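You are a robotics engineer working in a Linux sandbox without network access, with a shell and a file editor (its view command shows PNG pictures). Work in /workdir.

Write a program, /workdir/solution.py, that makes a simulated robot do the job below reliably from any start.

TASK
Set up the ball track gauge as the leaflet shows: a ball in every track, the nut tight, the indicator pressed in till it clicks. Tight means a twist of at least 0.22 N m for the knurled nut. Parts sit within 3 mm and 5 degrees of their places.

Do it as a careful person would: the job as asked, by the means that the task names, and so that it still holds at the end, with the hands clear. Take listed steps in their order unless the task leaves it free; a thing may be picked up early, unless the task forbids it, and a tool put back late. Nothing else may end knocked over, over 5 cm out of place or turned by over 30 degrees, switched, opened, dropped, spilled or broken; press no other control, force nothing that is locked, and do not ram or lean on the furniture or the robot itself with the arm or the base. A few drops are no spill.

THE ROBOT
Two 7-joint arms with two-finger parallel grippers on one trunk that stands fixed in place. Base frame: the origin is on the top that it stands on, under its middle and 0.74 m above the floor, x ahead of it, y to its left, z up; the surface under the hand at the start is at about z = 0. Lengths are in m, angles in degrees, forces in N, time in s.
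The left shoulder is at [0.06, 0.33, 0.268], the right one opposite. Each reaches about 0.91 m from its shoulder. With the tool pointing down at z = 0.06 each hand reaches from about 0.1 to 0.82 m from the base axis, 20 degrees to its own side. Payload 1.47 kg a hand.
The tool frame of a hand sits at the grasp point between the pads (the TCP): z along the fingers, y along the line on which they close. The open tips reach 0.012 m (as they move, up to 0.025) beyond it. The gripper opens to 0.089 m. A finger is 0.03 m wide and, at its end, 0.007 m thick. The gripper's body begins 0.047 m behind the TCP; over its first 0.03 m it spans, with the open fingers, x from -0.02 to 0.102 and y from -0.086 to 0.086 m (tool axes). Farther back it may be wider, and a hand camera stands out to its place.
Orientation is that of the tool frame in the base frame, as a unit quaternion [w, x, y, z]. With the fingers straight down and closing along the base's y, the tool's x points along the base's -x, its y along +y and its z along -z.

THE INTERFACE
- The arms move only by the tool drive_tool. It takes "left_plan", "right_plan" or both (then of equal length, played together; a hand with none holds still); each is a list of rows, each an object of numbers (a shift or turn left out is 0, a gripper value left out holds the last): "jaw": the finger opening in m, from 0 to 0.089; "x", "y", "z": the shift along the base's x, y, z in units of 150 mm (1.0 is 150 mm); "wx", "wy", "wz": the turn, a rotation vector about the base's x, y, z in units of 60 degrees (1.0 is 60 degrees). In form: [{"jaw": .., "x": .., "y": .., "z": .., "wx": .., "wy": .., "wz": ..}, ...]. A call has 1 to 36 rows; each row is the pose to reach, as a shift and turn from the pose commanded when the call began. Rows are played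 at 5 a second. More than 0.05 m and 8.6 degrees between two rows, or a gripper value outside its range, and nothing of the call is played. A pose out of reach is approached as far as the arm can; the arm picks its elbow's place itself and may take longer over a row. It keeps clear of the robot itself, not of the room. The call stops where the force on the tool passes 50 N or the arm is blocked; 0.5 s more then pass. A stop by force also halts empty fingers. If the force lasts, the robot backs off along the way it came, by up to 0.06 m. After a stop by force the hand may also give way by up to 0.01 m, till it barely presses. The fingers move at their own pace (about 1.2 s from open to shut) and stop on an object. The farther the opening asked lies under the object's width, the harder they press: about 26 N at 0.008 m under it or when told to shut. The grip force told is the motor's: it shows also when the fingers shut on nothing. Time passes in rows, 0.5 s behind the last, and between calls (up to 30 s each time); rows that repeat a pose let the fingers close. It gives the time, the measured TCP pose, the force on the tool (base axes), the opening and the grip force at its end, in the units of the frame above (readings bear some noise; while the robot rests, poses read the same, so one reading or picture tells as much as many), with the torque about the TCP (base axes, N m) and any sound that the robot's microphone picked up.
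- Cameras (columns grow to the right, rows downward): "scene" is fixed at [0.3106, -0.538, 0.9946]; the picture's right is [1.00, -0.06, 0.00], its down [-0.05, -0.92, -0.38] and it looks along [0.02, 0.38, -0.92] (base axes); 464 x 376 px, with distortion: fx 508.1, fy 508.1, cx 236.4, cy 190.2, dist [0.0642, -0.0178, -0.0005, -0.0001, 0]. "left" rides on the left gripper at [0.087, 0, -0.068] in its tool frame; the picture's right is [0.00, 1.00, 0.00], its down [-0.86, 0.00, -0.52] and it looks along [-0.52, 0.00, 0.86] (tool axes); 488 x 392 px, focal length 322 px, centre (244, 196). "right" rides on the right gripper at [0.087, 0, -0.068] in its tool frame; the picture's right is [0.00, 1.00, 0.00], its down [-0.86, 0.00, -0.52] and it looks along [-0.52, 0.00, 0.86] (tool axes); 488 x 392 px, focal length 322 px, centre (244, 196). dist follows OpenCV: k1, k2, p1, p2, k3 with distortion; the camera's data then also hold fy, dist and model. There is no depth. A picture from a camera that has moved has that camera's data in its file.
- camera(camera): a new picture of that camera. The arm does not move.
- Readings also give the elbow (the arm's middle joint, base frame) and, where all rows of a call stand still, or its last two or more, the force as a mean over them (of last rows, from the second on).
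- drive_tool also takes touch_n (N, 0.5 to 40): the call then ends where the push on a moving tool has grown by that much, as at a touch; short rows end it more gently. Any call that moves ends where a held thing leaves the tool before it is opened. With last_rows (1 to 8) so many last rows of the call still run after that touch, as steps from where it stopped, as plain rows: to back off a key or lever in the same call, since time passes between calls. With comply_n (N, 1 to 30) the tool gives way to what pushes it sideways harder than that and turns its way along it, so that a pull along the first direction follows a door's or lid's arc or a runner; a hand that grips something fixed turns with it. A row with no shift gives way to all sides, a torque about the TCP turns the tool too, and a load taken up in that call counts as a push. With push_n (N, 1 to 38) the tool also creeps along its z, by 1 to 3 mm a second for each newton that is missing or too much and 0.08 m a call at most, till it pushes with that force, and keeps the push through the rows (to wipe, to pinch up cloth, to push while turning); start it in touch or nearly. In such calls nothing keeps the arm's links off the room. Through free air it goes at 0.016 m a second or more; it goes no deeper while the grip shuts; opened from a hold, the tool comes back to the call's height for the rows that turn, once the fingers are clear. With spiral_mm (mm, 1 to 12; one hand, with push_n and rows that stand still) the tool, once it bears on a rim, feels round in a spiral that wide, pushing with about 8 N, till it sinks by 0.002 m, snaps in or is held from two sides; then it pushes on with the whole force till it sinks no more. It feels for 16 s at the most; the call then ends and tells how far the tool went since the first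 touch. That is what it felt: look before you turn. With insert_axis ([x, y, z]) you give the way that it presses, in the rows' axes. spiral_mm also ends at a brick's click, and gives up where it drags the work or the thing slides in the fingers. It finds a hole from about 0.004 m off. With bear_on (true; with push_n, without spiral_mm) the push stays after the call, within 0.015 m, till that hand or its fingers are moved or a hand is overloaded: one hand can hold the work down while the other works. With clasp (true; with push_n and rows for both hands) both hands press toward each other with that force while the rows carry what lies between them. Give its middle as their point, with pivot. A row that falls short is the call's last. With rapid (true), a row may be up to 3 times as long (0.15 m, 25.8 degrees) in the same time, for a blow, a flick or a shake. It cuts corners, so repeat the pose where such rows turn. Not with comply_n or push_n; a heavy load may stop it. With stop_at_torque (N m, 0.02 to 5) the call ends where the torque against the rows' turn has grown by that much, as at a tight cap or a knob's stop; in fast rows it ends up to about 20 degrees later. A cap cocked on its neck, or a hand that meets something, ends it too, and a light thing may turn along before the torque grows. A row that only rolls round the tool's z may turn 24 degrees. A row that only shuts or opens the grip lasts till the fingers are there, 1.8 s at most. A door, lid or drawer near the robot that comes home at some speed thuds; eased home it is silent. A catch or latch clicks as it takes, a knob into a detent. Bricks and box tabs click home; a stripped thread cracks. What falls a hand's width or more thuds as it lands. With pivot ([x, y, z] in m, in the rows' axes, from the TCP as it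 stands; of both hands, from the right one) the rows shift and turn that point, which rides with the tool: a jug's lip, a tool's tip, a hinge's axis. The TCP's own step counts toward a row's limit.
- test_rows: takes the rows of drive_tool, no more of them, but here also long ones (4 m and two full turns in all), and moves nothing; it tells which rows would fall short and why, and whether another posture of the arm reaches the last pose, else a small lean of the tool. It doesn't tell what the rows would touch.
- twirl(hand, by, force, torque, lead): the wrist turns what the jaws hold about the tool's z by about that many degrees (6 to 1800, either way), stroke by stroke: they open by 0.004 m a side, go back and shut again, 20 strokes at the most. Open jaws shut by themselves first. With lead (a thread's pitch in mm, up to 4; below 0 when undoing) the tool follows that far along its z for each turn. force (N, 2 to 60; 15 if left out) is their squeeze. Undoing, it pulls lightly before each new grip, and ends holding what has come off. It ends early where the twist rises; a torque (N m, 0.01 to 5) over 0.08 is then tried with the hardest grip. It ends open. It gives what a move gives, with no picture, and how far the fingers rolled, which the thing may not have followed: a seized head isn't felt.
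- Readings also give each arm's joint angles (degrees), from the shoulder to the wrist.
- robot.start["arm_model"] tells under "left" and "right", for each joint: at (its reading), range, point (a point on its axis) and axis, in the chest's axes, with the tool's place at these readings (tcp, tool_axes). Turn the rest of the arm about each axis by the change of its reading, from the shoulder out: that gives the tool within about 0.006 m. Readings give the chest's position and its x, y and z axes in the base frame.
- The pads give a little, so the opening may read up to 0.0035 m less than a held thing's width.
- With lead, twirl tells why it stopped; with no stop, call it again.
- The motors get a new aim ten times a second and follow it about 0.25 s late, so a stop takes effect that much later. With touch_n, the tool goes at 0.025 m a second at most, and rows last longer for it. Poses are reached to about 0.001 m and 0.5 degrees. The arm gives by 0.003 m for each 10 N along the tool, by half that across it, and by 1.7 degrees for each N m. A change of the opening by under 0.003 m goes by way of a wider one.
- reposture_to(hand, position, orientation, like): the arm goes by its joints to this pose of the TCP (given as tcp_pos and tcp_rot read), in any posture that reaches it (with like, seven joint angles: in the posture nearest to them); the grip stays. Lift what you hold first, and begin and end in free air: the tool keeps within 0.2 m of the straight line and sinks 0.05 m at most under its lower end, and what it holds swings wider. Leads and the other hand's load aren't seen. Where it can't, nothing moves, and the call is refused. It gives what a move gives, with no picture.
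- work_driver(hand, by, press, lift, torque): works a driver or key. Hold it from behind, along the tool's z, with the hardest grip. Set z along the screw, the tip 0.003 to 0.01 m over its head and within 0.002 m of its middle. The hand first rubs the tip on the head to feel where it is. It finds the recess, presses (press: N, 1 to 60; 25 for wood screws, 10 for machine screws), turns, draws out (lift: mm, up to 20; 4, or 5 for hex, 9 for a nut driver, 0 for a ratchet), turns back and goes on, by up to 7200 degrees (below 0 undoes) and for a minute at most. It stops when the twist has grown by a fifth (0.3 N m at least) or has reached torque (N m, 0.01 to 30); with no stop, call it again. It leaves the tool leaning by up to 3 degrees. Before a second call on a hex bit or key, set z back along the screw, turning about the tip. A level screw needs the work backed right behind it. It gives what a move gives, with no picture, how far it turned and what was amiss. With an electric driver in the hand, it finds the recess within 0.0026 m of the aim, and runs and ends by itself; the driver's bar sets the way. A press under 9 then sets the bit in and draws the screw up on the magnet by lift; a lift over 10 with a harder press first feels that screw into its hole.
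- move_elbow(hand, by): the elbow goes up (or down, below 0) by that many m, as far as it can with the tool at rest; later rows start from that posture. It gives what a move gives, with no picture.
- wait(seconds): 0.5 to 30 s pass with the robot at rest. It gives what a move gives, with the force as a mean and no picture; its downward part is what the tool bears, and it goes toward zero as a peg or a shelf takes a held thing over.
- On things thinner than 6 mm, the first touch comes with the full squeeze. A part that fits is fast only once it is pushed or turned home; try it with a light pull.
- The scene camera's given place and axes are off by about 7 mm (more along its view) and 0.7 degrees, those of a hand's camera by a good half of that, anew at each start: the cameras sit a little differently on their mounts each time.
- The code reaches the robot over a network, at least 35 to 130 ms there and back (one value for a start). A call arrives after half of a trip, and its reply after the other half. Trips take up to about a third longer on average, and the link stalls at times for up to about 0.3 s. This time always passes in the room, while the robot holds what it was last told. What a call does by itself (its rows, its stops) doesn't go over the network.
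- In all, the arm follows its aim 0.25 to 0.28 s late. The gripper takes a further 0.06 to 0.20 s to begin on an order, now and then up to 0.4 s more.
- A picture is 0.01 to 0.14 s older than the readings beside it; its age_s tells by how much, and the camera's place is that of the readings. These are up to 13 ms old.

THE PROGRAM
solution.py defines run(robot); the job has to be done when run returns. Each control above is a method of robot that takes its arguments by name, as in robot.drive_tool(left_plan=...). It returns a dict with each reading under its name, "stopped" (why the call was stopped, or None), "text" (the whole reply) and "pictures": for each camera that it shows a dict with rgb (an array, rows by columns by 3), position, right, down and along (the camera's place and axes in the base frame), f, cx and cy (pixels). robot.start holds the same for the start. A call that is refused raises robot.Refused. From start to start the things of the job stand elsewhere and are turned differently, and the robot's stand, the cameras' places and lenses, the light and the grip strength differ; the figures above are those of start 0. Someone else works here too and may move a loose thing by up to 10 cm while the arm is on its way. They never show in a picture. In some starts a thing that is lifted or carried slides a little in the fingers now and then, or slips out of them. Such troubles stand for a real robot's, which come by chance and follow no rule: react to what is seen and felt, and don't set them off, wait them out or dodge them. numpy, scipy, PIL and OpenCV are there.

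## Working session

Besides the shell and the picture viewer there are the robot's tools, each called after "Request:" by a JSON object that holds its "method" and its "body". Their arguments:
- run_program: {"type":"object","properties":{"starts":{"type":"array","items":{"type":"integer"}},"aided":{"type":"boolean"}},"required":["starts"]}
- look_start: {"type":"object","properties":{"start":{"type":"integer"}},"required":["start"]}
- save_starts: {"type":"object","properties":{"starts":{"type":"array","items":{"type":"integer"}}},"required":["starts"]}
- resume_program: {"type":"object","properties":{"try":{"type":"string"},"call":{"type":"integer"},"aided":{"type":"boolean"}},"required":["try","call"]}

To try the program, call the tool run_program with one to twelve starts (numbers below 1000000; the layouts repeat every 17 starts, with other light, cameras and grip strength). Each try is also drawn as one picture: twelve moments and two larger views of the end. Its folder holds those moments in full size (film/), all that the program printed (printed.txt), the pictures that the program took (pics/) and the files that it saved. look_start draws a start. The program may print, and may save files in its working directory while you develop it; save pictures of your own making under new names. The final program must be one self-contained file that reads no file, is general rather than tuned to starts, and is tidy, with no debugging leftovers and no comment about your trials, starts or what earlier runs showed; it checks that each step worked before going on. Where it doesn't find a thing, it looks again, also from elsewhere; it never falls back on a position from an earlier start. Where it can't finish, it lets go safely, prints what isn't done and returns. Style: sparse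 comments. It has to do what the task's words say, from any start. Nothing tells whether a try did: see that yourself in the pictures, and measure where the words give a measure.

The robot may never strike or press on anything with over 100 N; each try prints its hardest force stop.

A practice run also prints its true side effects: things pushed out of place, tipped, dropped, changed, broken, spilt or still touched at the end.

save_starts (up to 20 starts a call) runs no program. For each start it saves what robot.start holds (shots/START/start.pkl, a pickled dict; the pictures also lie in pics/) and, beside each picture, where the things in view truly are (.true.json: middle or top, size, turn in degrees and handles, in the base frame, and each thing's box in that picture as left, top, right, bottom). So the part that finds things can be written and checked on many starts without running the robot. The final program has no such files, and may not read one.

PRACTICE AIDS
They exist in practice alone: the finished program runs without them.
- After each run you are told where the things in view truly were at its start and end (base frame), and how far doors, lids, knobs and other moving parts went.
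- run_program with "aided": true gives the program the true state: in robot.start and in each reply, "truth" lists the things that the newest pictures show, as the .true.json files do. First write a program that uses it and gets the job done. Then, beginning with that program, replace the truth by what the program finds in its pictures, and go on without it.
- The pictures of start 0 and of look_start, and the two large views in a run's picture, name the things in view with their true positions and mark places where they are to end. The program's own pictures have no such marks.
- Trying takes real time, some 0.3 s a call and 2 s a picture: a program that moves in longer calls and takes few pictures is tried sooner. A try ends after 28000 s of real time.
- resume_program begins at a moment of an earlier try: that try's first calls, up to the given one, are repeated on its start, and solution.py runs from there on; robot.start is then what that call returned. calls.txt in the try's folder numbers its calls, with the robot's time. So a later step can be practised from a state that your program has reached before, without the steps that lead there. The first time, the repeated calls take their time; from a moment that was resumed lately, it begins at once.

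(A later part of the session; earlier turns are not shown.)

Request:
{"method": "run_program", "body": {"starts": [17,23,24,25,27,28,29,31,32,33], "aided": true}}

```text
start 17: the program ran to its end; ended at 215 s after 156 calls; force stops 0; side effects: none; picture: runs/021_start17/film.png
truly, at the start (base frame, m): gauge cone middle [0.213, -0.023, 0.023], turned -111.0 degrees; steel ball middle [0.373, -0.365, 0.025], turned -115.0 degrees; steel ball middle [0.411, -0.383, 0.025], turned -115.0 degrees; steel ball middle [0.449, -0.401, 0.025], turned -115.0 degrees; steel ball middle [0.39, -0.327, 0.025], turned -115.0 degrees; steel ball middle [0.428, -0.345, 0.025], turned -115.0 degrees; steel ball middle [0.466, -0.362, 0.025], turned -115.0 degrees; ball cover middle [0.221, 0.121, 0.011], turned -133.0 degrees; round indicator middle [0.452, -0.18, 0.031], turned -50.0 degrees; leaflet middle [0.534, 0.002, 0.133], turned -50.0 degrees; indicator stand middle [0.452, -0.18, 0.013], turned -50.0 degrees; ball stand middle [0.419, -0.364, 0.01], turned -25.0 degrees
truly, at the end (base frame, m): gauge cone middle [0.223, -0.015, 0.02], turned -94.0 degrees; steel ball middle [0.373, -0.365, 0.025], turned -115.0 degrees; steel ball middle [0.411, -0.383, 0.025], turned -115.0 degrees; steel ball middle [0.449, -0.401, 0.025], turned -115.0 degrees; steel ball middle [0.39, -0.327, 0.025], turned -115.0 degrees; steel ball middle [0.428, -0.345, 0.025], turned -115.0 degrees; ball cover middle [0.239, 0.031, 0.011], turned -124.0 degrees; knurled nut middle [0.077, -0.04, 0.008], turned -146.0 degrees; round indicator middle [0.351, -0.155, 0.061], turned -40.0 degrees; leaflet middle [0.534, 0.002, 0.133], turned -50.0 degrees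; indicator stand middle [0.452, -0.181, 0.013], turned -50.0 degrees
cover tilt 0 from [ 0.28 -0.06] lies [ 0.28 -0.06  0.01] gauge [-0.05  0.09  0.01] v 10
the nut is not where it was; trying again
the nut is not where it was; trying again
the nut is not where it was; trying again
the nut is not where it was; trying again
the nut is not where it was; trying again
the nut is not where it was; trying again
nut it kept going wrong
the indicator slipped out of the fingers; trying again
indicator tilt 0 from [ 0.36 -0.16] lies [ 0.35 -0.15  0.06] gauge [ 0.03 -0.    0.06] v 33
ball tilt 0 from [ 0.37 -0.21] lies [ 0.75 -0.58  0.  ] gauge [ 0.43 -0.42  0.  ] v 40
cone tilt 0 from [ 0.3  -0.11] lies [ 0.22 -0.01  0.02] gauge [-0.1   0.14  0.02] v 44
cpu 46 clock 214.7 calls 156 views 47

start 23: the program ran to its end; ended at 254 s after 130 calls; force stops 0; side effects: none; picture: runs/021_start23/film.png
truly, at the start (base frame, m): gauge cone middle [0.212, -0.006, 0.023], turned 155.0 degrees; steel ball middle [0.218, -0.4, 0.025], turned -167.0 degrees; steel ball middle [0.227, -0.441, 0.025], turned -167.0 degrees; steel ball middle [0.236, -0.482, 0.025], turned -167.0 degrees; steel ball middle [0.259, -0.391, 0.025], turned -167.0 degrees; steel ball middle [0.268, -0.432, 0.025], turned -167.0 degrees; steel ball middle [0.277, -0.473, 0.025], turned -167.0 degrees; ball cover middle [0.383, 0.098, 0.011], turned 147.0 degrees; knurled nut middle [0.221, 0.113, 0.008], turned 180.0 degrees; round indicator middle [0.367, -0.317, 0.031], turned -89.0 degrees; leaflet middle [0.529, -0.18, 0.133], turned -86.0 degrees; ball stand middle [0.247, -0.437, 0.01], turned -77.0 degrees
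truly, at the end (base frame, m): gauge cone middle [0.158, -0.049, 0.023], turned -111.0 degrees; steel ball middle [0.218, -0.4, 0.025], turned -167.0 degrees; steel ball middle [0.227, -0.441, 0.025], turned -167.0 degrees; steel ball middle [0.259, -0.391, 0.025], turned -167.0 degrees; ball cover middle [0.266, 0.175, 0.011], turned -95.0 degrees; knurled nut middle [0.279, -0.132, 0.034], turned 170.0 degrees; round indicator middle [0.378, -0.178, 0.013], turned 53.0 degrees; indicator stand middle [0.367, -0.317, 0.013], turned -89.0 degrees; leaflet middle [0.529, -0.18, 0.133], turned -86.0 degrees
cover tilt 75 from [ 0.31 -0.1 ] lies [0.27 0.17 0.01] gauge [-0.    0.36  0.01] v 10
the nut is not where it was; trying again
nut tilt 0 from [ 0.28 -0.14] lies [ 0.28 -0.13  0.03] gauge [0.01 0.05 0.03] v 20
indicator tilt 40 from [ 0.3  -0.23] lies [ 0.38 -0.18  0.01] gauge [0.11 0.01 0.01] v 27
ball tilt 0 from [ 0.27 -0.44] lies [ 0.25 -0.52  0.01] gauge [-0.02 -0.34  0.01] v 34
cone tilt 40 from [ 0.23 -0.1 ] lies [ 0.16 -0.05  0.02] gauge [-0.11  0.14  0.02] v 41
cpu 42 clock 253.8 calls 130 views 44

start 24: the program ran to its end; ended at 232 s after 124 calls; force stops 0; side effects: none; picture: runs/021_start24/film.png
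truly, at the start (base frame, m): gauge cone middle [0.148, -0.192, 0.023], turned -135.0 degrees; steel ball middle [0.268, -0.291, 0.025], turned -110.0 degrees; steel ball middle [0.307, -0.305, 0.025], turned -110.0 degrees; steel ball middle [0.347, -0.319, 0.025], turned -110.0 degrees; steel ball middle [0.282, -0.252, 0.025], turned -110.0 degrees; steel ball middle [0.322, -0.266, 0.025], turned -110.0 degrees; steel ball middle [0.361, -0.28, 0.025], turned -110.0 degrees; ball cover middle [0.159, 0.075, 0.011], turned -172.0 degrees; knurled nut middle [0.195, -0.082, 0.008], turned -154.0 degrees; round indicator middle [0.493, -0.152, 0.031], turned -65.0 degrees; leaflet middle [0.579, 0.009, 0.133], turned -47.0 degrees; indicator stand middle [0.493, -0.152, 0.013], turned -65.0 degrees; ball stand middle [0.314, -0.285, 0.01], turned -20.0 degrees
truly, at the end (base frame, m): gauge cone middle [0.2, -0.082, 0.021], turned 92.0 degrees; steel ball middle [0.268, -0.291, 0.025], turned -110.0 degrees; steel ball middle [0.307, -0.305, 0.025], turned -110.0 degrees; steel ball middle [0.347, -0.319, 0.025], turned -110.0 degrees; steel ball middle [0.282, -0.252, 0.025], turned -110.0 degrees; steel ball middle [0.322, -0.266, 0.025], turned -110.0 degrees; steel ball middle [0.302, -0.225, 0.007], turned -58.0 degrees; ball cover middle [0.285, -0.047, 0.011], turned -152.0 degrees; knurled nut middle [0.282, -0.093, 0.023], turned 149.0 degrees; round indicator middle [0.484, -0.097, 0.017], turned -62.0 degrees; ball stand middle [0.314, -0.285, 0.01], turned -20.0 degrees; indicator stand middle [0.493, -0.152, 0.013], turned -65.0 degrees; leaflet middle [0.579, 0.009, 0.133], turned -47.0 degrees
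cover tilt 75 from [ 0.22 -0.04] lies [ 0.29 -0.06  0.01] gauge [-0.03  0.09  0.01] v 10
the nut is not where it was; trying again
nut tilt 75 from [ 0.3  -0.09] lies [ 0.28 -0.09  0.02] gauge [-0.04  0.06  0.02] v 19
indicator tilt 0 from [ 0.42 -0.16] lies [ 0.48 -0.1   0.02] gauge [0.16 0.06 0.02] v 26
ball tilt 0 from [ 0.35 -0.18] lies [ 0.3  -0.23  0.01] gauge [-0.02 -0.07  0.01] v 33
cone tilt 40 from [ 0.27 -0.17] lies [ 0.2  -0.08  0.02] gauge [-0.12  0.07  0.02] v 40
cpu 41 clock 232.0 calls 124 views 43

start 25: the program ran to its end; ended at 231 s after 121 calls; force stops 0; side effects: none; picture: runs/021_start25/film.png
truly, at the start (base frame, m): gauge cone middle [0.222, -0.049, 0.023], turned -164.0 degrees; steel ball middle [0.226, -0.34, 0.025], turned 146.0 degrees; steel ball middle [0.203, -0.374, 0.025], turned 146.0 degrees; steel ball middle [0.179, -0.409, 0.025], turned 146.0 degrees; steel ball middle [0.261, -0.363, 0.025], turned 146.0 degrees; steel ball middle [0.237, -0.398, 0.025], turned 146.0 degrees; steel ball middle [0.213, -0.433, 0.025], turned 146.0 degrees; ball cover middle [0.416, 0.076, 0.011], turned 170.0 degrees; knurled nut middle [0.157, 0.067, 0.008], turned -151.0 degrees; round indicator middle [0.355, -0.36, 0.031], turned -97.0 degrees; leaflet middle [0.539, -0.223, 0.133], turned -95.0 degrees
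truly, at the end (base frame, m): gauge cone middle [0.212, -0.056, 0.023], turned 113.0 degrees; steel ball middle [0.226, -0.34, 0.025], turned 146.0 degrees; steel ball middle [0.202, -0.374, 0.025], turned 146.0 degrees; steel ball middle [0.179, -0.409, 0.025], turned 146.0 degrees; steel ball middle [0.261, -0.363, 0.025], turned 146.0 degrees; steel ball middle [0.237, -0.398, 0.025], turned 146.0 degrees; steel ball middle [0.26, -0.238, 0.025], turned -151.0 degrees; ball cover middle [0.317, -0.008, 0.011], turned 118.0 degrees; knurled nut middle [0.228, 0.005, 0.008], turned -178.0 degrees; round indicator middle [0.307, -0.332, 0.013], turned 115.0 degrees; ball stand middle [0.22, -0.386, 0.01], turned -124.0 degrees; leaflet middle [0.539, -0.223, 0.133], turned -95.0 degrees; indicator stand middle [0.355, -0.36, 0.013], turned -97.0 degrees
cover tilt 40 from [ 0.32 -0.11] lies [ 0.32 -0.01  0.01] gauge [0.05 0.18 0.01] v 10
nut the nut slipped out of the fingers
indicator tilt 40 from [ 0.33 -0.33] lies [ 0.31 -0.33  0.01] gauge [ 0.04 -0.14  0.01] v 20
ball tilt 0 from [ 0.26 -0.24] lies None gauge None v 31
the cone is not where it was; trying again
cone tilt 0 from [ 0.2 -0.1] lies [ 0.21 -0.06  0.02] gauge [-0.06  0.13  0.02] v 37
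cpu 42 clock 230.9 calls 121 views 40

start 27: the program ran to its end; ended at 241 s after 152 calls; force stops 0; side effects: none; picture: runs/021_start27/film.png
truly, at the start (base frame, m): steel ball middle [0.304, -0.338, 0.025], turned -139.0 degrees; steel ball middle [0.332, -0.37, 0.025], turned -139.0 degrees; steel ball middle [0.359, -0.401, 0.025], turned -139.0 degrees; steel ball middle [0.336, -0.31, 0.025], turned -139.0 degrees; steel ball middle [0.363, -0.342, 0.025], turned -139.0 degrees; steel ball middle [0.391, -0.374, 0.025], turned -139.0 degrees; ball cover middle [0.29, 0.014, 0.011], turned -106.0 degrees; knurled nut middle [0.087, -0.044, 0.008], turned -105.0 degrees; round indicator middle [0.507, -0.195, 0.031], turned -75.0 degrees; ball stand middle [0.348, -0.356, 0.01], turned -49.0 degrees; leaflet middle [0.558, 0.0, 0.133], turned -50.0 degrees; indicator stand middle [0.507, -0.195, 0.013], turned -75.0 degrees
truly, at the end (base frame, m): gauge cone middle [0.214, -0.181, 0.023], turned -160.0 degrees; steel ball middle [0.304, -0.338, 0.025], turned -139.0 degrees; steel ball middle [0.332, -0.37, 0.025], turned -139.0 degrees; steel ball middle [0.359, -0.401, 0.025], turned -139.0 degrees; steel ball middle [0.336, -0.31, 0.025], turned -139.0 degrees; steel ball middle [0.363, -0.342, 0.025], turned -139.0 degrees; steel ball middle [0.34, -0.213, 0.025], turned -110.0 degrees; ball cover middle [0.237, -0.02, 0.011], turned -53.0 degrees; round indicator middle [0.505, -0.113, 0.02], turned -172.0 degrees; ball stand middle [0.348, -0.356, 0.01], turned -49.0 degrees; indicator stand middle [0.507, -0.195, 0.013], turned -75.0 degrees; leaflet middle [0.558, 0.0, 0.133], turned -50.0 degrees
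cover tilt 40 from [ 0.29 -0.04] lies [ 0.24 -0.02  0.01] gauge [-0.09  0.13  0.01] v 10
the nut is not where it was; trying again
the nut is not where it was; trying again
the nut is not where it was; trying again
the nut is not where it was; trying again
the nut is not where it was; trying again
the nut is not where it was; trying again
nut it kept going wrong
indicator tilt 40 from [ 0.46 -0.17] lies [ 0.51 -0.11  0.02] gauge [0.18 0.04 0.02] v 29
ball tilt 0 from [ 0.34 -0.21] lies None gauge None v 40
cone tilt 0 from [ 0.23 -0.17] lies [ 0.21 -0.18  0.02] gauge [-0.11 -0.03  0.02] v 44
cpu 44 clock 240.7 calls 152 views 47

start 28: the program ran to its end; ended at 221 s after 120 calls; force stops 0; side effects: none; picture: runs/021_start28/film.png
truly, at the start (base frame, m): gauge cone middle [0.173, -0.19, 0.023], turned -121.0 degrees; steel ball middle [0.282, -0.315, 0.025], turned -149.0 degrees; steel ball middle [0.303, -0.351, 0.025], turned -149.0 degrees; steel ball middle [0.325, -0.387, 0.025], turned -149.0 degrees; steel ball middle [0.318, -0.293, 0.025], turned -149.0 degrees; steel ball middle [0.34, -0.33, 0.025], turned -149.0 degrees; steel ball middle [0.361, -0.366, 0.025], turned -149.0 degrees; ball cover middle [0.114, 0.021, 0.011], turned -138.0 degrees; knurled nut middle [0.148, -0.086, 0.008], turned -103.0 degrees; round indicator middle [0.508, -0.221, 0.031], turned -64.0 degrees; leaflet middle [0.578, -0.03, 0.133], turned -43.0 degrees; indicator stand middle [0.508, -0.221, 0.013], turned -64.0 degrees; ball stand middle [0.322, -0.34, 0.01], turned -59.0 degrees
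truly, at the end (base frame, m): gauge cone middle [0.126, -0.117, 0.021], turned -163.0 degrees; steel ball middle [0.282, -0.315, 0.025], turned -149.0 degrees; steel ball middle [0.304, -0.351, 0.025], turned -149.0 degrees; steel ball middle [0.325, -0.387, 0.025], turned -149.0 degrees; steel ball middle [0.318, -0.293, 0.025], turned -149.0 degrees; steel ball middle [0.34, -0.33, 0.025], turned -149.0 degrees; steel ball middle [0.345, -0.245, 0.007], turned 180.0 degrees; ball cover middle [0.14, 0.014, 0.011], turned -135.0 degrees; knurled nut middle [0.101, -0.012, 0.008], turned -115.0 degrees; round indicator middle [0.482, -0.191, 0.024], turned -163.0 degrees; ball stand middle [0.322, -0.34, 0.01], turned -59.0 degrees
cover tilt 0 from [0.14 0.02] lies [0.14 0.01 0.01] gauge [-0.18  0.17  0.01] v 10
nut tilt 0 from [ 0.24 -0.14] lies [ 0.1  -0.01  0.01] gauge [-0.22  0.14  0.01] v 17
indicator tilt 0 from [ 0.44 -0.17] lies [ 0.48 -0.19  0.02] gauge [ 0.16 -0.04  0.02] v 24
ball tilt 0 from [ 0.35 -0.25] lies [ 0.34 -0.24  0.01] gauge [ 0.02 -0.09  0.01] v 31
cone tilt 75 from [ 0.26 -0.17] lies [ 0.13 -0.12  0.02] gauge [-0.2   0.04  0.02] v 38
cpu 41 clock 221.0 calls 120 views 41

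start 29: the program ran to its end; ended at 208 s after 111 calls; force stops 0; side effects: none; picture: runs/021_start29/film.png
truly, at the start (base frame, m): gauge cone middle [0.16, -0.115, 0.023], turned -112.0 degrees; steel ball middle [0.263, -0.368, 0.025], turned -97.0 degrees; steel ball middle [0.305, -0.373, 0.025], turned -97.0 degrees; steel ball middle [0.347, -0.378, 0.025], turned -97.0 degrees; steel ball middle [0.269, -0.326, 0.025], turned -97.0 degrees; steel ball middle [0.31, -0.331, 0.025], turned -97.0 degrees; steel ball middle [0.352, -0.337, 0.025], turned -97.0 degrees; ball cover middle [0.185, 0.102, 0.011], turned -163.0 degrees; knurled nut middle [0.234, -0.051, 0.008], turned -124.0 degrees; round indicator middle [0.509, -0.306, 0.031], turned -64.0 degrees; leaflet middle [0.56, 0.013, 0.133], turned -50.0 degrees; ball stand middle [0.308, -0.352, 0.01], turned -7.0 degrees; indicator stand middle [0.509, -0.306, 0.013], turned -64.0 degrees
truly, at the end (base frame, m): gauge cone middle [0.215, -0.131, 0.023], turned -128.0 degrees; steel ball middle [0.263, -0.368, 0.025], turned -97.0 degrees; steel ball middle [0.305, -0.373, 0.025], turned -97.0 degrees; steel ball middle [0.347, -0.378, 0.025], turned -97.0 degrees; steel ball middle [0.269, -0.326, 0.025], turned -97.0 degrees; steel ball middle [0.31, -0.331, 0.025], turned -97.0 degrees; ball cover middle [0.203, 0.087, 0.011], turned -166.0 degrees; knurled nut middle [0.119, 0.014, 0.008], turned 20.0 degrees; round indicator middle [0.425, -0.21, 0.013], turned -43.0 degrees; ball stand middle [0.308, -0.352, 0.01], turned -7.0 degrees; leaflet middle [0.56, 0.013, 0.133], turned -50.0 degrees; indicator stand middle [0.508, -0.306, 0.013], turned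 -64.0 degrees
cover tilt 0 from [0.2  0.09] lies [0.2  0.09 0.01] gauge [-0.12  0.24  0.01] v 10
nut tilt 0 from [ 0.28 -0.13] lies [0.12 0.01 0.01] gauge [-0.2   0.17  0.01] v 17
indicator tilt 0 from [ 0.44 -0.22] lies [ 0.42 -0.21  0.01] gauge [ 0.1  -0.06  0.01] v 24
ball tilt 0 from [ 0.35 -0.24] lies [ 0.68 -0.54  0.01] gauge [ 0.35 -0.39  0.01] v 31
cone tilt 0 from [ 0.22 -0.13] lies [ 0.21 -0.13  0.02] gauge [-0.11  0.02  0.02] v 35
cpu 40 clock 207.9 calls 111 views 38

start 31: the program ran to its end; ended at 216 s after 110 calls; force stops 0; side effects: none; picture: runs/021_start31/film.png
truly, at the start (base frame, m): gauge cone middle [0.146, -0.08, 0.023], turned 165.0 degrees; steel ball middle [0.216, -0.409, 0.025], turned -162.0 degrees; steel ball middle [0.229, -0.449, 0.025], turned -162.0 degrees; steel ball middle [0.242, -0.489, 0.025], turned -162.0 degrees; steel ball middle [0.256, -0.396, 0.025], turned -162.0 degrees; steel ball middle [0.269, -0.436, 0.025], turned -162.0 degrees; steel ball middle [0.282, -0.476, 0.025], turned -162.0 degrees; ball cover middle [0.374, 0.11, 0.011], turned -170.0 degrees; knurled nut middle [0.33, -0.031, 0.008], turned -145.0 degrees; round indicator middle [0.371, -0.335, 0.031], turned -59.0 degrees; leaflet middle [0.528, -0.153, 0.133], turned -90.0 degrees; ball stand middle [0.249, -0.442, 0.01], turned -72.0 degrees
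truly, at the end (base frame, m): gauge cone middle [0.213, -0.082, 0.023], turned 163.0 degrees; steel ball middle [0.28, -0.358, 0.007], turned -138.0 degrees; ball cover middle [0.355, -0.031, 0.011], turned -161.0 degrees; knurled nut middle [0.309, -0.085, 0.008], turned -141.0 degrees; round indicator middle [0.346, -0.269, 0.017], turned -114.0 degrees; indicator stand middle [0.371, -0.335, 0.013], turned -59.0 degrees; leaflet middle [0.57, -0.149, 0.133], turned -94.0 degrees; ball stand middle [0.249, -0.442, 0.01], turned -72.0 degrees
cover the arm was stopped on its way
nut tilt 0 from [ 0.31 -0.08] lies [ 0.31 -0.09  0.01] gauge [0.04 0.1  0.01] v 13
indicator tilt 40 from [ 0.29 -0.21] lies [ 0.35 -0.27  0.02] gauge [ 0.08 -0.08  0.02] v 20
ball tilt 0 from [ 0.28 -0.36] lies [ 0.28 -0.36  0.01] gauge [ 0.01 -0.17  0.01] v 27
cone tilt 0 from [ 0.16 -0.1 ] lies [ 0.21 -0.08  0.02] gauge [-0.06  0.1   0.02] v 34
cpu 41 clock 215.4 calls 110 views 37

start 32: the program ran to its end; ended at 241 s after 123 calls; force stops 0; side effects: none; picture: runs/021_start32/film.png
truly, at the start (base frame, m): gauge cone middle [0.135, -0.13, 0.023], turned 166.0 degrees; steel ball middle [0.215, -0.329, 0.025], turned 179.0 degrees; steel ball middle [0.214, -0.371, 0.025], turned 179.0 degrees; steel ball middle [0.213, -0.413, 0.025], turned 179.0 degrees; steel ball middle [0.257, -0.33, 0.025], turned 179.0 degrees; steel ball middle [0.256, -0.372, 0.025], turned 179.0 degrees; steel ball middle [0.255, -0.414, 0.025], turned 179.0 degrees; ball cover middle [0.321, 0.093, 0.011], turned -155.0 degrees; knurled nut middle [0.228, 0.02, 0.008], turned 173.0 degrees; round indicator middle [0.37, -0.321, 0.031], turned -110.0 degrees; leaflet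 middle [0.551, -0.103, 0.133], turned -96.0 degrees; ball stand middle [0.235, -0.372, 0.01], turned -91.0 degrees
truly, at the end (base frame, m): gauge cone middle [0.051, -0.079, 0.023], turned -169.0 degrees; steel ball middle [0.215, -0.329, 0.025], turned 179.0 degrees; steel ball middle [0.257, -0.33, 0.025], turned 179.0 degrees; ball cover middle [0.265, -0.011, 0.011], turned -55.0 degrees; knurled nut middle [0.317, -0.108, 0.016], turned 82.0 degrees; round indicator middle [0.321, -0.388, 0.017], turned -145.0 degrees; ball stand middle [0.235, -0.372, 0.01], turned -91.0 degrees; indicator stand middle [0.37, -0.321, 0.013], turned -110.0 degrees
cover tilt 40 from [0.31 0.06] lies [ 0.27 -0.01  0.01] gauge [-0.01  0.18  0.01] v 10
nut tilt 40 from [ 0.28 -0.14] lies [ 0.32 -0.11  0.02] gauge [0.05 0.08 0.02] v 17
indicator tilt 40 from [ 0.28 -0.19] lies [ 0.32 -0.39  0.02] gauge [ 0.05 -0.2   0.02] v 24
ball tilt 0 from [ 0.28 -0.24] lies [ 0.29 -0.36  0.01] gauge [ 0.02 -0.17  0.01] v 31
cone tilt 0 from [ 0.24 -0.17] lies [ 0.05 -0.08  0.02] gauge [-0.22  0.11  0.02] v 38
cpu 41 clock 240.9 calls 123 views 41

start 33: the program ran to its end; ended at 224 s after 115 calls; force stops 1, the hardest at 66 N; side effects: none; picture: runs/021_start33/film.png
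truly, at the start (base frame, m): gauge cone middle [0.124, -0.128, 0.023], turned -110.0 degrees; steel ball middle [0.174, -0.211, 0.025], turned -126.0 degrees; steel ball middle [0.208, -0.236, 0.025], turned -126.0 degrees; steel ball middle [0.242, -0.261, 0.025], turned -126.0 degrees; steel ball middle [0.198, -0.178, 0.025], turned -126.0 degrees; steel ball middle [0.232, -0.202, 0.025], turned -126.0 degrees; steel ball middle [0.266, -0.227, 0.025], turned -126.0 degrees; ball cover middle [0.159, 0.219, 0.011], turned -152.0 degrees; knurled nut middle [0.14, 0.086, 0.008], turned -128.0 degrees; round indicator middle [0.412, -0.163, 0.031], turned -53.0 degrees; leaflet middle [0.534, 0.017, 0.133], turned -44.0 degrees; indicator stand middle [0.412, -0.163, 0.013], turned -53.0 degrees; ball stand middle [0.22, -0.219, 0.01], turned -36.0 degrees
truly, at the end (base frame, m): gauge cone middle [0.156, -0.14, 0.02], turned 159.0 degrees; steel ball middle [0.174, -0.211, 0.025], turned -126.0 degrees; steel ball middle [0.208, -0.236, 0.025], turned -126.0 degrees; steel ball middle [0.242, -0.261, 0.025], turned -126.0 degrees; steel ball middle [0.198, -0.177, 0.025], turned -126.0 degrees; steel ball middle [0.232, -0.202, 0.025], turned -126.0 degrees; steel ball middle [0.387, -0.33, 0.007], turned 167.0 degrees; round indicator middle [0.519, -0.636, 0.02], turned -101.0 degrees; ball stand middle [0.22, -0.219, 0.01], turned -36.0 degrees; indicator stand middle [0.412, -0.162, 0.013], turned -54.0 degrees; leaflet middle [0.55, 0.042, 0.133], turned -50.0 degrees
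cover tilt 75 from [0.17 0.17] lies [-0.11  0.23  0.01] gauge [-0.36  0.31  0.01] v 10
nut tilt 40 from [ 0.18 -0.02] lies [0.21 0.06 0.01] gauge [-0.04  0.14  0.01] v 17
indicator tilt 75 from [ 0.39 -0.15] lies [ 0.52 -0.64  0.02] gauge [ 0.27 -0.55  0.02] v 24
indicator the arm was stopped on its way
ball tilt 0 from [ 0.26 -0.13] lies [ 0.39 -0.33  0.01] gauge [ 0.14 -0.25  0.01] v 28
cone tilt 0 from [ 0.22 -0.1 ] lies [ 0.16 -0.14  0.02] gauge [-0.1  -0.06  0.02] v 35
cpu 41 clock 223.5 calls 115 views 38
```

```bash
cd /workdir && ls dev && wc -l dev/*.py && cat dev/core.py
```

```text
ba.py
ba2.py
ba3.py
build.sh
core.py
debug.py
e1.py
e2.py
e3.py
e4.py
e5.py
e6.py
e7.py
e8.py
geo.py
kin.py
lib0.py
m1.py
m10.py
m11.py
m2.py
m3.py
m4.py
m5.py
m6.py
m7.py
m8.py
m9.py
mont.py
off.py
show.py
task.py
task_v1.py
things.py
truth.py
vision.py
x1.py
x2.py
    42 dev/ba.py
    75 dev/ba2.py
    49 dev/ba3.py
   167 dev/core.py
    83 dev/debug.py
    12 dev/e1.py
    34 dev/e2.py
    30 dev/e3.py
    32 dev/e4.py
    41 dev/e5.py
    16 dev/e6.py
    10 dev/e7.py
     8 dev/e8.py
    48 dev/geo.py
    23 dev/kin.py
    62 dev/lib0.py
    19 dev/m1.py
     9 dev/m10.py
    25 dev/m11.py
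    14 dev/m2.py
    21 dev/m3.py
    14 dev/m4.py
    22 dev/m5.py
    16 dev/m6.py
    21 dev/m7.py
    11 dev/m8.py
     8 dev/m9.py
    12 dev/mont.py
    42 dev/off.py
     8 dev/show.py
   519 dev/task.py
   338 dev/task_v1.py
   113 dev/things.py
     9 dev/truth.py
   235 dev/vision.py
    34 dev/x1.py
    44 dev/x2.py
  2266 total
"""Sets up the ball track gauge: cone, six balls, cover, knurled nut, indicator."""
import re
from typing import NamedTuple

import cv2
import numpy as np
from scipy.ndimage import map_coordinates
from scipy.spatial.transform import Rotation

UP = np.array([0.0, 0.0, 1.0])
CAMERA_AT = np.array([0.0864, 0.0, -0.0678])
CAMERA_AXES = np.array([[0.0, -0.85584, -0.51723], [1.0, 0.0, 0.0], [0.0, -0.51723, 0.85584]])


class Trouble(Exception):
    pass


def norm(v):
    return float(np.linalg.norm(v))


def turn(vector):
    return Rotation.from_rotvec(vector, degrees=True).as_matrix()


def turn_of(matrix):
    return Rotation.from_matrix(matrix).as_rotvec(degrees=True)


def spoke(angle):
    return np.array([np.cos(np.radians(angle)), np.sin(np.radians(angle)), 0.0])


def bearing(v):
    return float(np.degrees(np.arctan2(v[1], v[0])))


def at_height(p, z):
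    return p * np.array([1.0, 1.0, 0.0]) + UP * z


def upright(yaw, pitch=0.0):
    """Tool axes with the fingers down and the camera facing along yaw; pitch swings the fingers that way."""
    return turn(UP * yaw) @ turn([0.0, 180.0 - pitch, 0.0])


def swing(a, b):
    """The shortest turn from direction a to direction b."""
    axis = np.cross(a, b)
    return axis * np.degrees(np.arctan2(norm(axis), a @ b)) / max(norm(axis), 1e-9)


def tip_reach(opening):
    """How far the finger tips stand beyond the TCP; the fingers ride on 55 mm links."""
    return np.sqrt(0.055 ** 2 - (opening / 2 - 0.0085) ** 2) - 0.030


class Arm:
    """One arm, moved in absolute poses."""

    def __init__(self, robot, side):
        self.robot, self.side, self.reply = robot, side, robot.start
        self.base = at_height(np.add(robot.start["chest position"], robot.start["arm_model"][side]["point"][0]), 0.0)
        self.heard = ""
        self.sync()

    def read(self, name):
        return np.array(self.reply[f"{self.side}_{name}"], float)

    @property
    def pos(self):
        return self.read("tcp_pos")

    @property
    def rot(self):
        return Rotation.from_quat(np.roll(self.read("tcp_rot"), -1)).as_matrix()

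    @property
    def opening(self):
        return float(self.read("gripper_width"))

    def sync(self):
        self.p, self.R = self.pos, self.rot

    def take(self, reply):
        self.reply = reply
        self.heard += " ".join(line for line in reply["text"].splitlines() if line.startswith("heard"))

    def heading(self, p):
        return bearing(p - self.base)

    def polar(self, p, R):
        """Heading, radius, height, wrist roll and lean: a straight line in these keeps off the arm's foot and stops."""
        heading, lean = self.heading(p), swing(-UP, R[:, 2])
        roll = (bearing(-(turn(-lean) @ R)[:, 0]) - heading) % 360
        return np.r_[heading, norm((p - self.base)[:2]), p[2], roll, (turn(-UP * heading) @ lean)[:2]]

    def pose(self, q):
        lean = turn(UP * q[0]) @ np.r_[q[4:], 0.0]
        return self.base + q[1] * spoke(q[0]) + q[2] * UP, turn(lean) @ upright(q[0] + q[3])

    def path(self, goals, step=0.04, start=None):
        poses, here = [], start or (self.p, self.R)
        for goal in goals:
            a, b = self.polar(*here), self.polar(*goal)
            d = np.abs(b - a)
            length = norm([np.radians(d[0]) * max(a[1], b[1]), d[1], d[2]])
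            count = int(np.ceil(max(length / step, (abs((b - a)[[0, 3]].sum()) + norm(d[4:]) + 0.6 * d[0]) / 7.5, 1)))
            for t in np.arange(1, count + 1) / count:
                p, R = self.pose(a + (b - a) * t)
                poses.append((here[0] + (goal[0] - here[0]) * t if length < 0.12 else p, R))
            here = goal
        return poses

    def rows(self, poses, jaw=None):
        names = ("x", "y", "z", "wx", "wy", "wz")
        rows = [dict(zip(names, np.r_[(p - self.p) / 0.15, turn_of(R @ self.R.T) / 60].tolist())) for p, R in poses]
        return {f"{self.side}_plan": rows if jaw is None else [dict(row, jaw=float(jaw)) for row in rows]}

    def play(self, poses, jaw=None, **options):
        """True if the hand got to the last pose."""
        while poses:
            count = 1
            while count < min(len(poses), 36) and norm(turn_of(poses[count][1] @ self.R.T)) < 170:
                count += 1
            self.take(self.robot.drive_tool(**self.rows(poses[:count], jaw), **options))
            (self.p, self.R), poses = poses[count - 1], poses[count:]
            clipped, miss = "out of reach" in self.reply["text"], norm(self.pos - self.p)
            if self.reply["stopped"] or clipped or miss > 0.012 or "push_n" in options:
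                self.sync()
            if self.reply["stopped"] or (clipped and miss > 0.004):
                return False
        return True

    def move(self, p=None, R=None, step=0.04, rest=1, **options):
        goal = (self.p if p is None else np.array(p, float), self.R if R is None else R)
        return self.play(self.path([goal], step) + [goal] * rest, **options)

    def settle(self, within=0.001, tries=3):
        """Works off the joints' dead band by the pose readings."""
        p, R = self.p, self.R
        for _ in range(tries):
            miss, twist = p - self.pos, turn_of(R @ self.rot.T)
            if norm(miss * [1, 1, 0.7]) < within and norm(twist) < 0.6:
                break
            if not self.play([(p + 0.7 * miss, turn(0.7 * twist * (norm(twist) > 0.3)) @ R)]):
                return False
            self.p, self.R = p, R
        return True

    def set_jaw(self, opening):
        self.play([(self.p, self.R)], jaw=opening)
        if abs(self.opening - opening) > 0.002:
            self.play([(self.p, self.R)] * 2, jaw=opening)
        return self.opening

    def reaches(self, goals):
        """Whether the arm can follow the last stretch of this way."""
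        poses = self.path(goals)
        poses = poses[::-1][::-(-len(poses) // 36)][::-1]
        text = self.robot.test_rows(**self.rows(poses))["text"]
        return all(int(row) < len(poses) - 3 for row in re.findall(r"\d+", text.partition("fall short")[2].partition("(")[0]))

    def aim_camera(self, target, distance, roll=180.0, pitch=-31.1):
        R = upright(self.heading(target) + roll, pitch)
        return target - R @ (CAMERA_AXES[:, 2] * distance + CAMERA_AT), R
```

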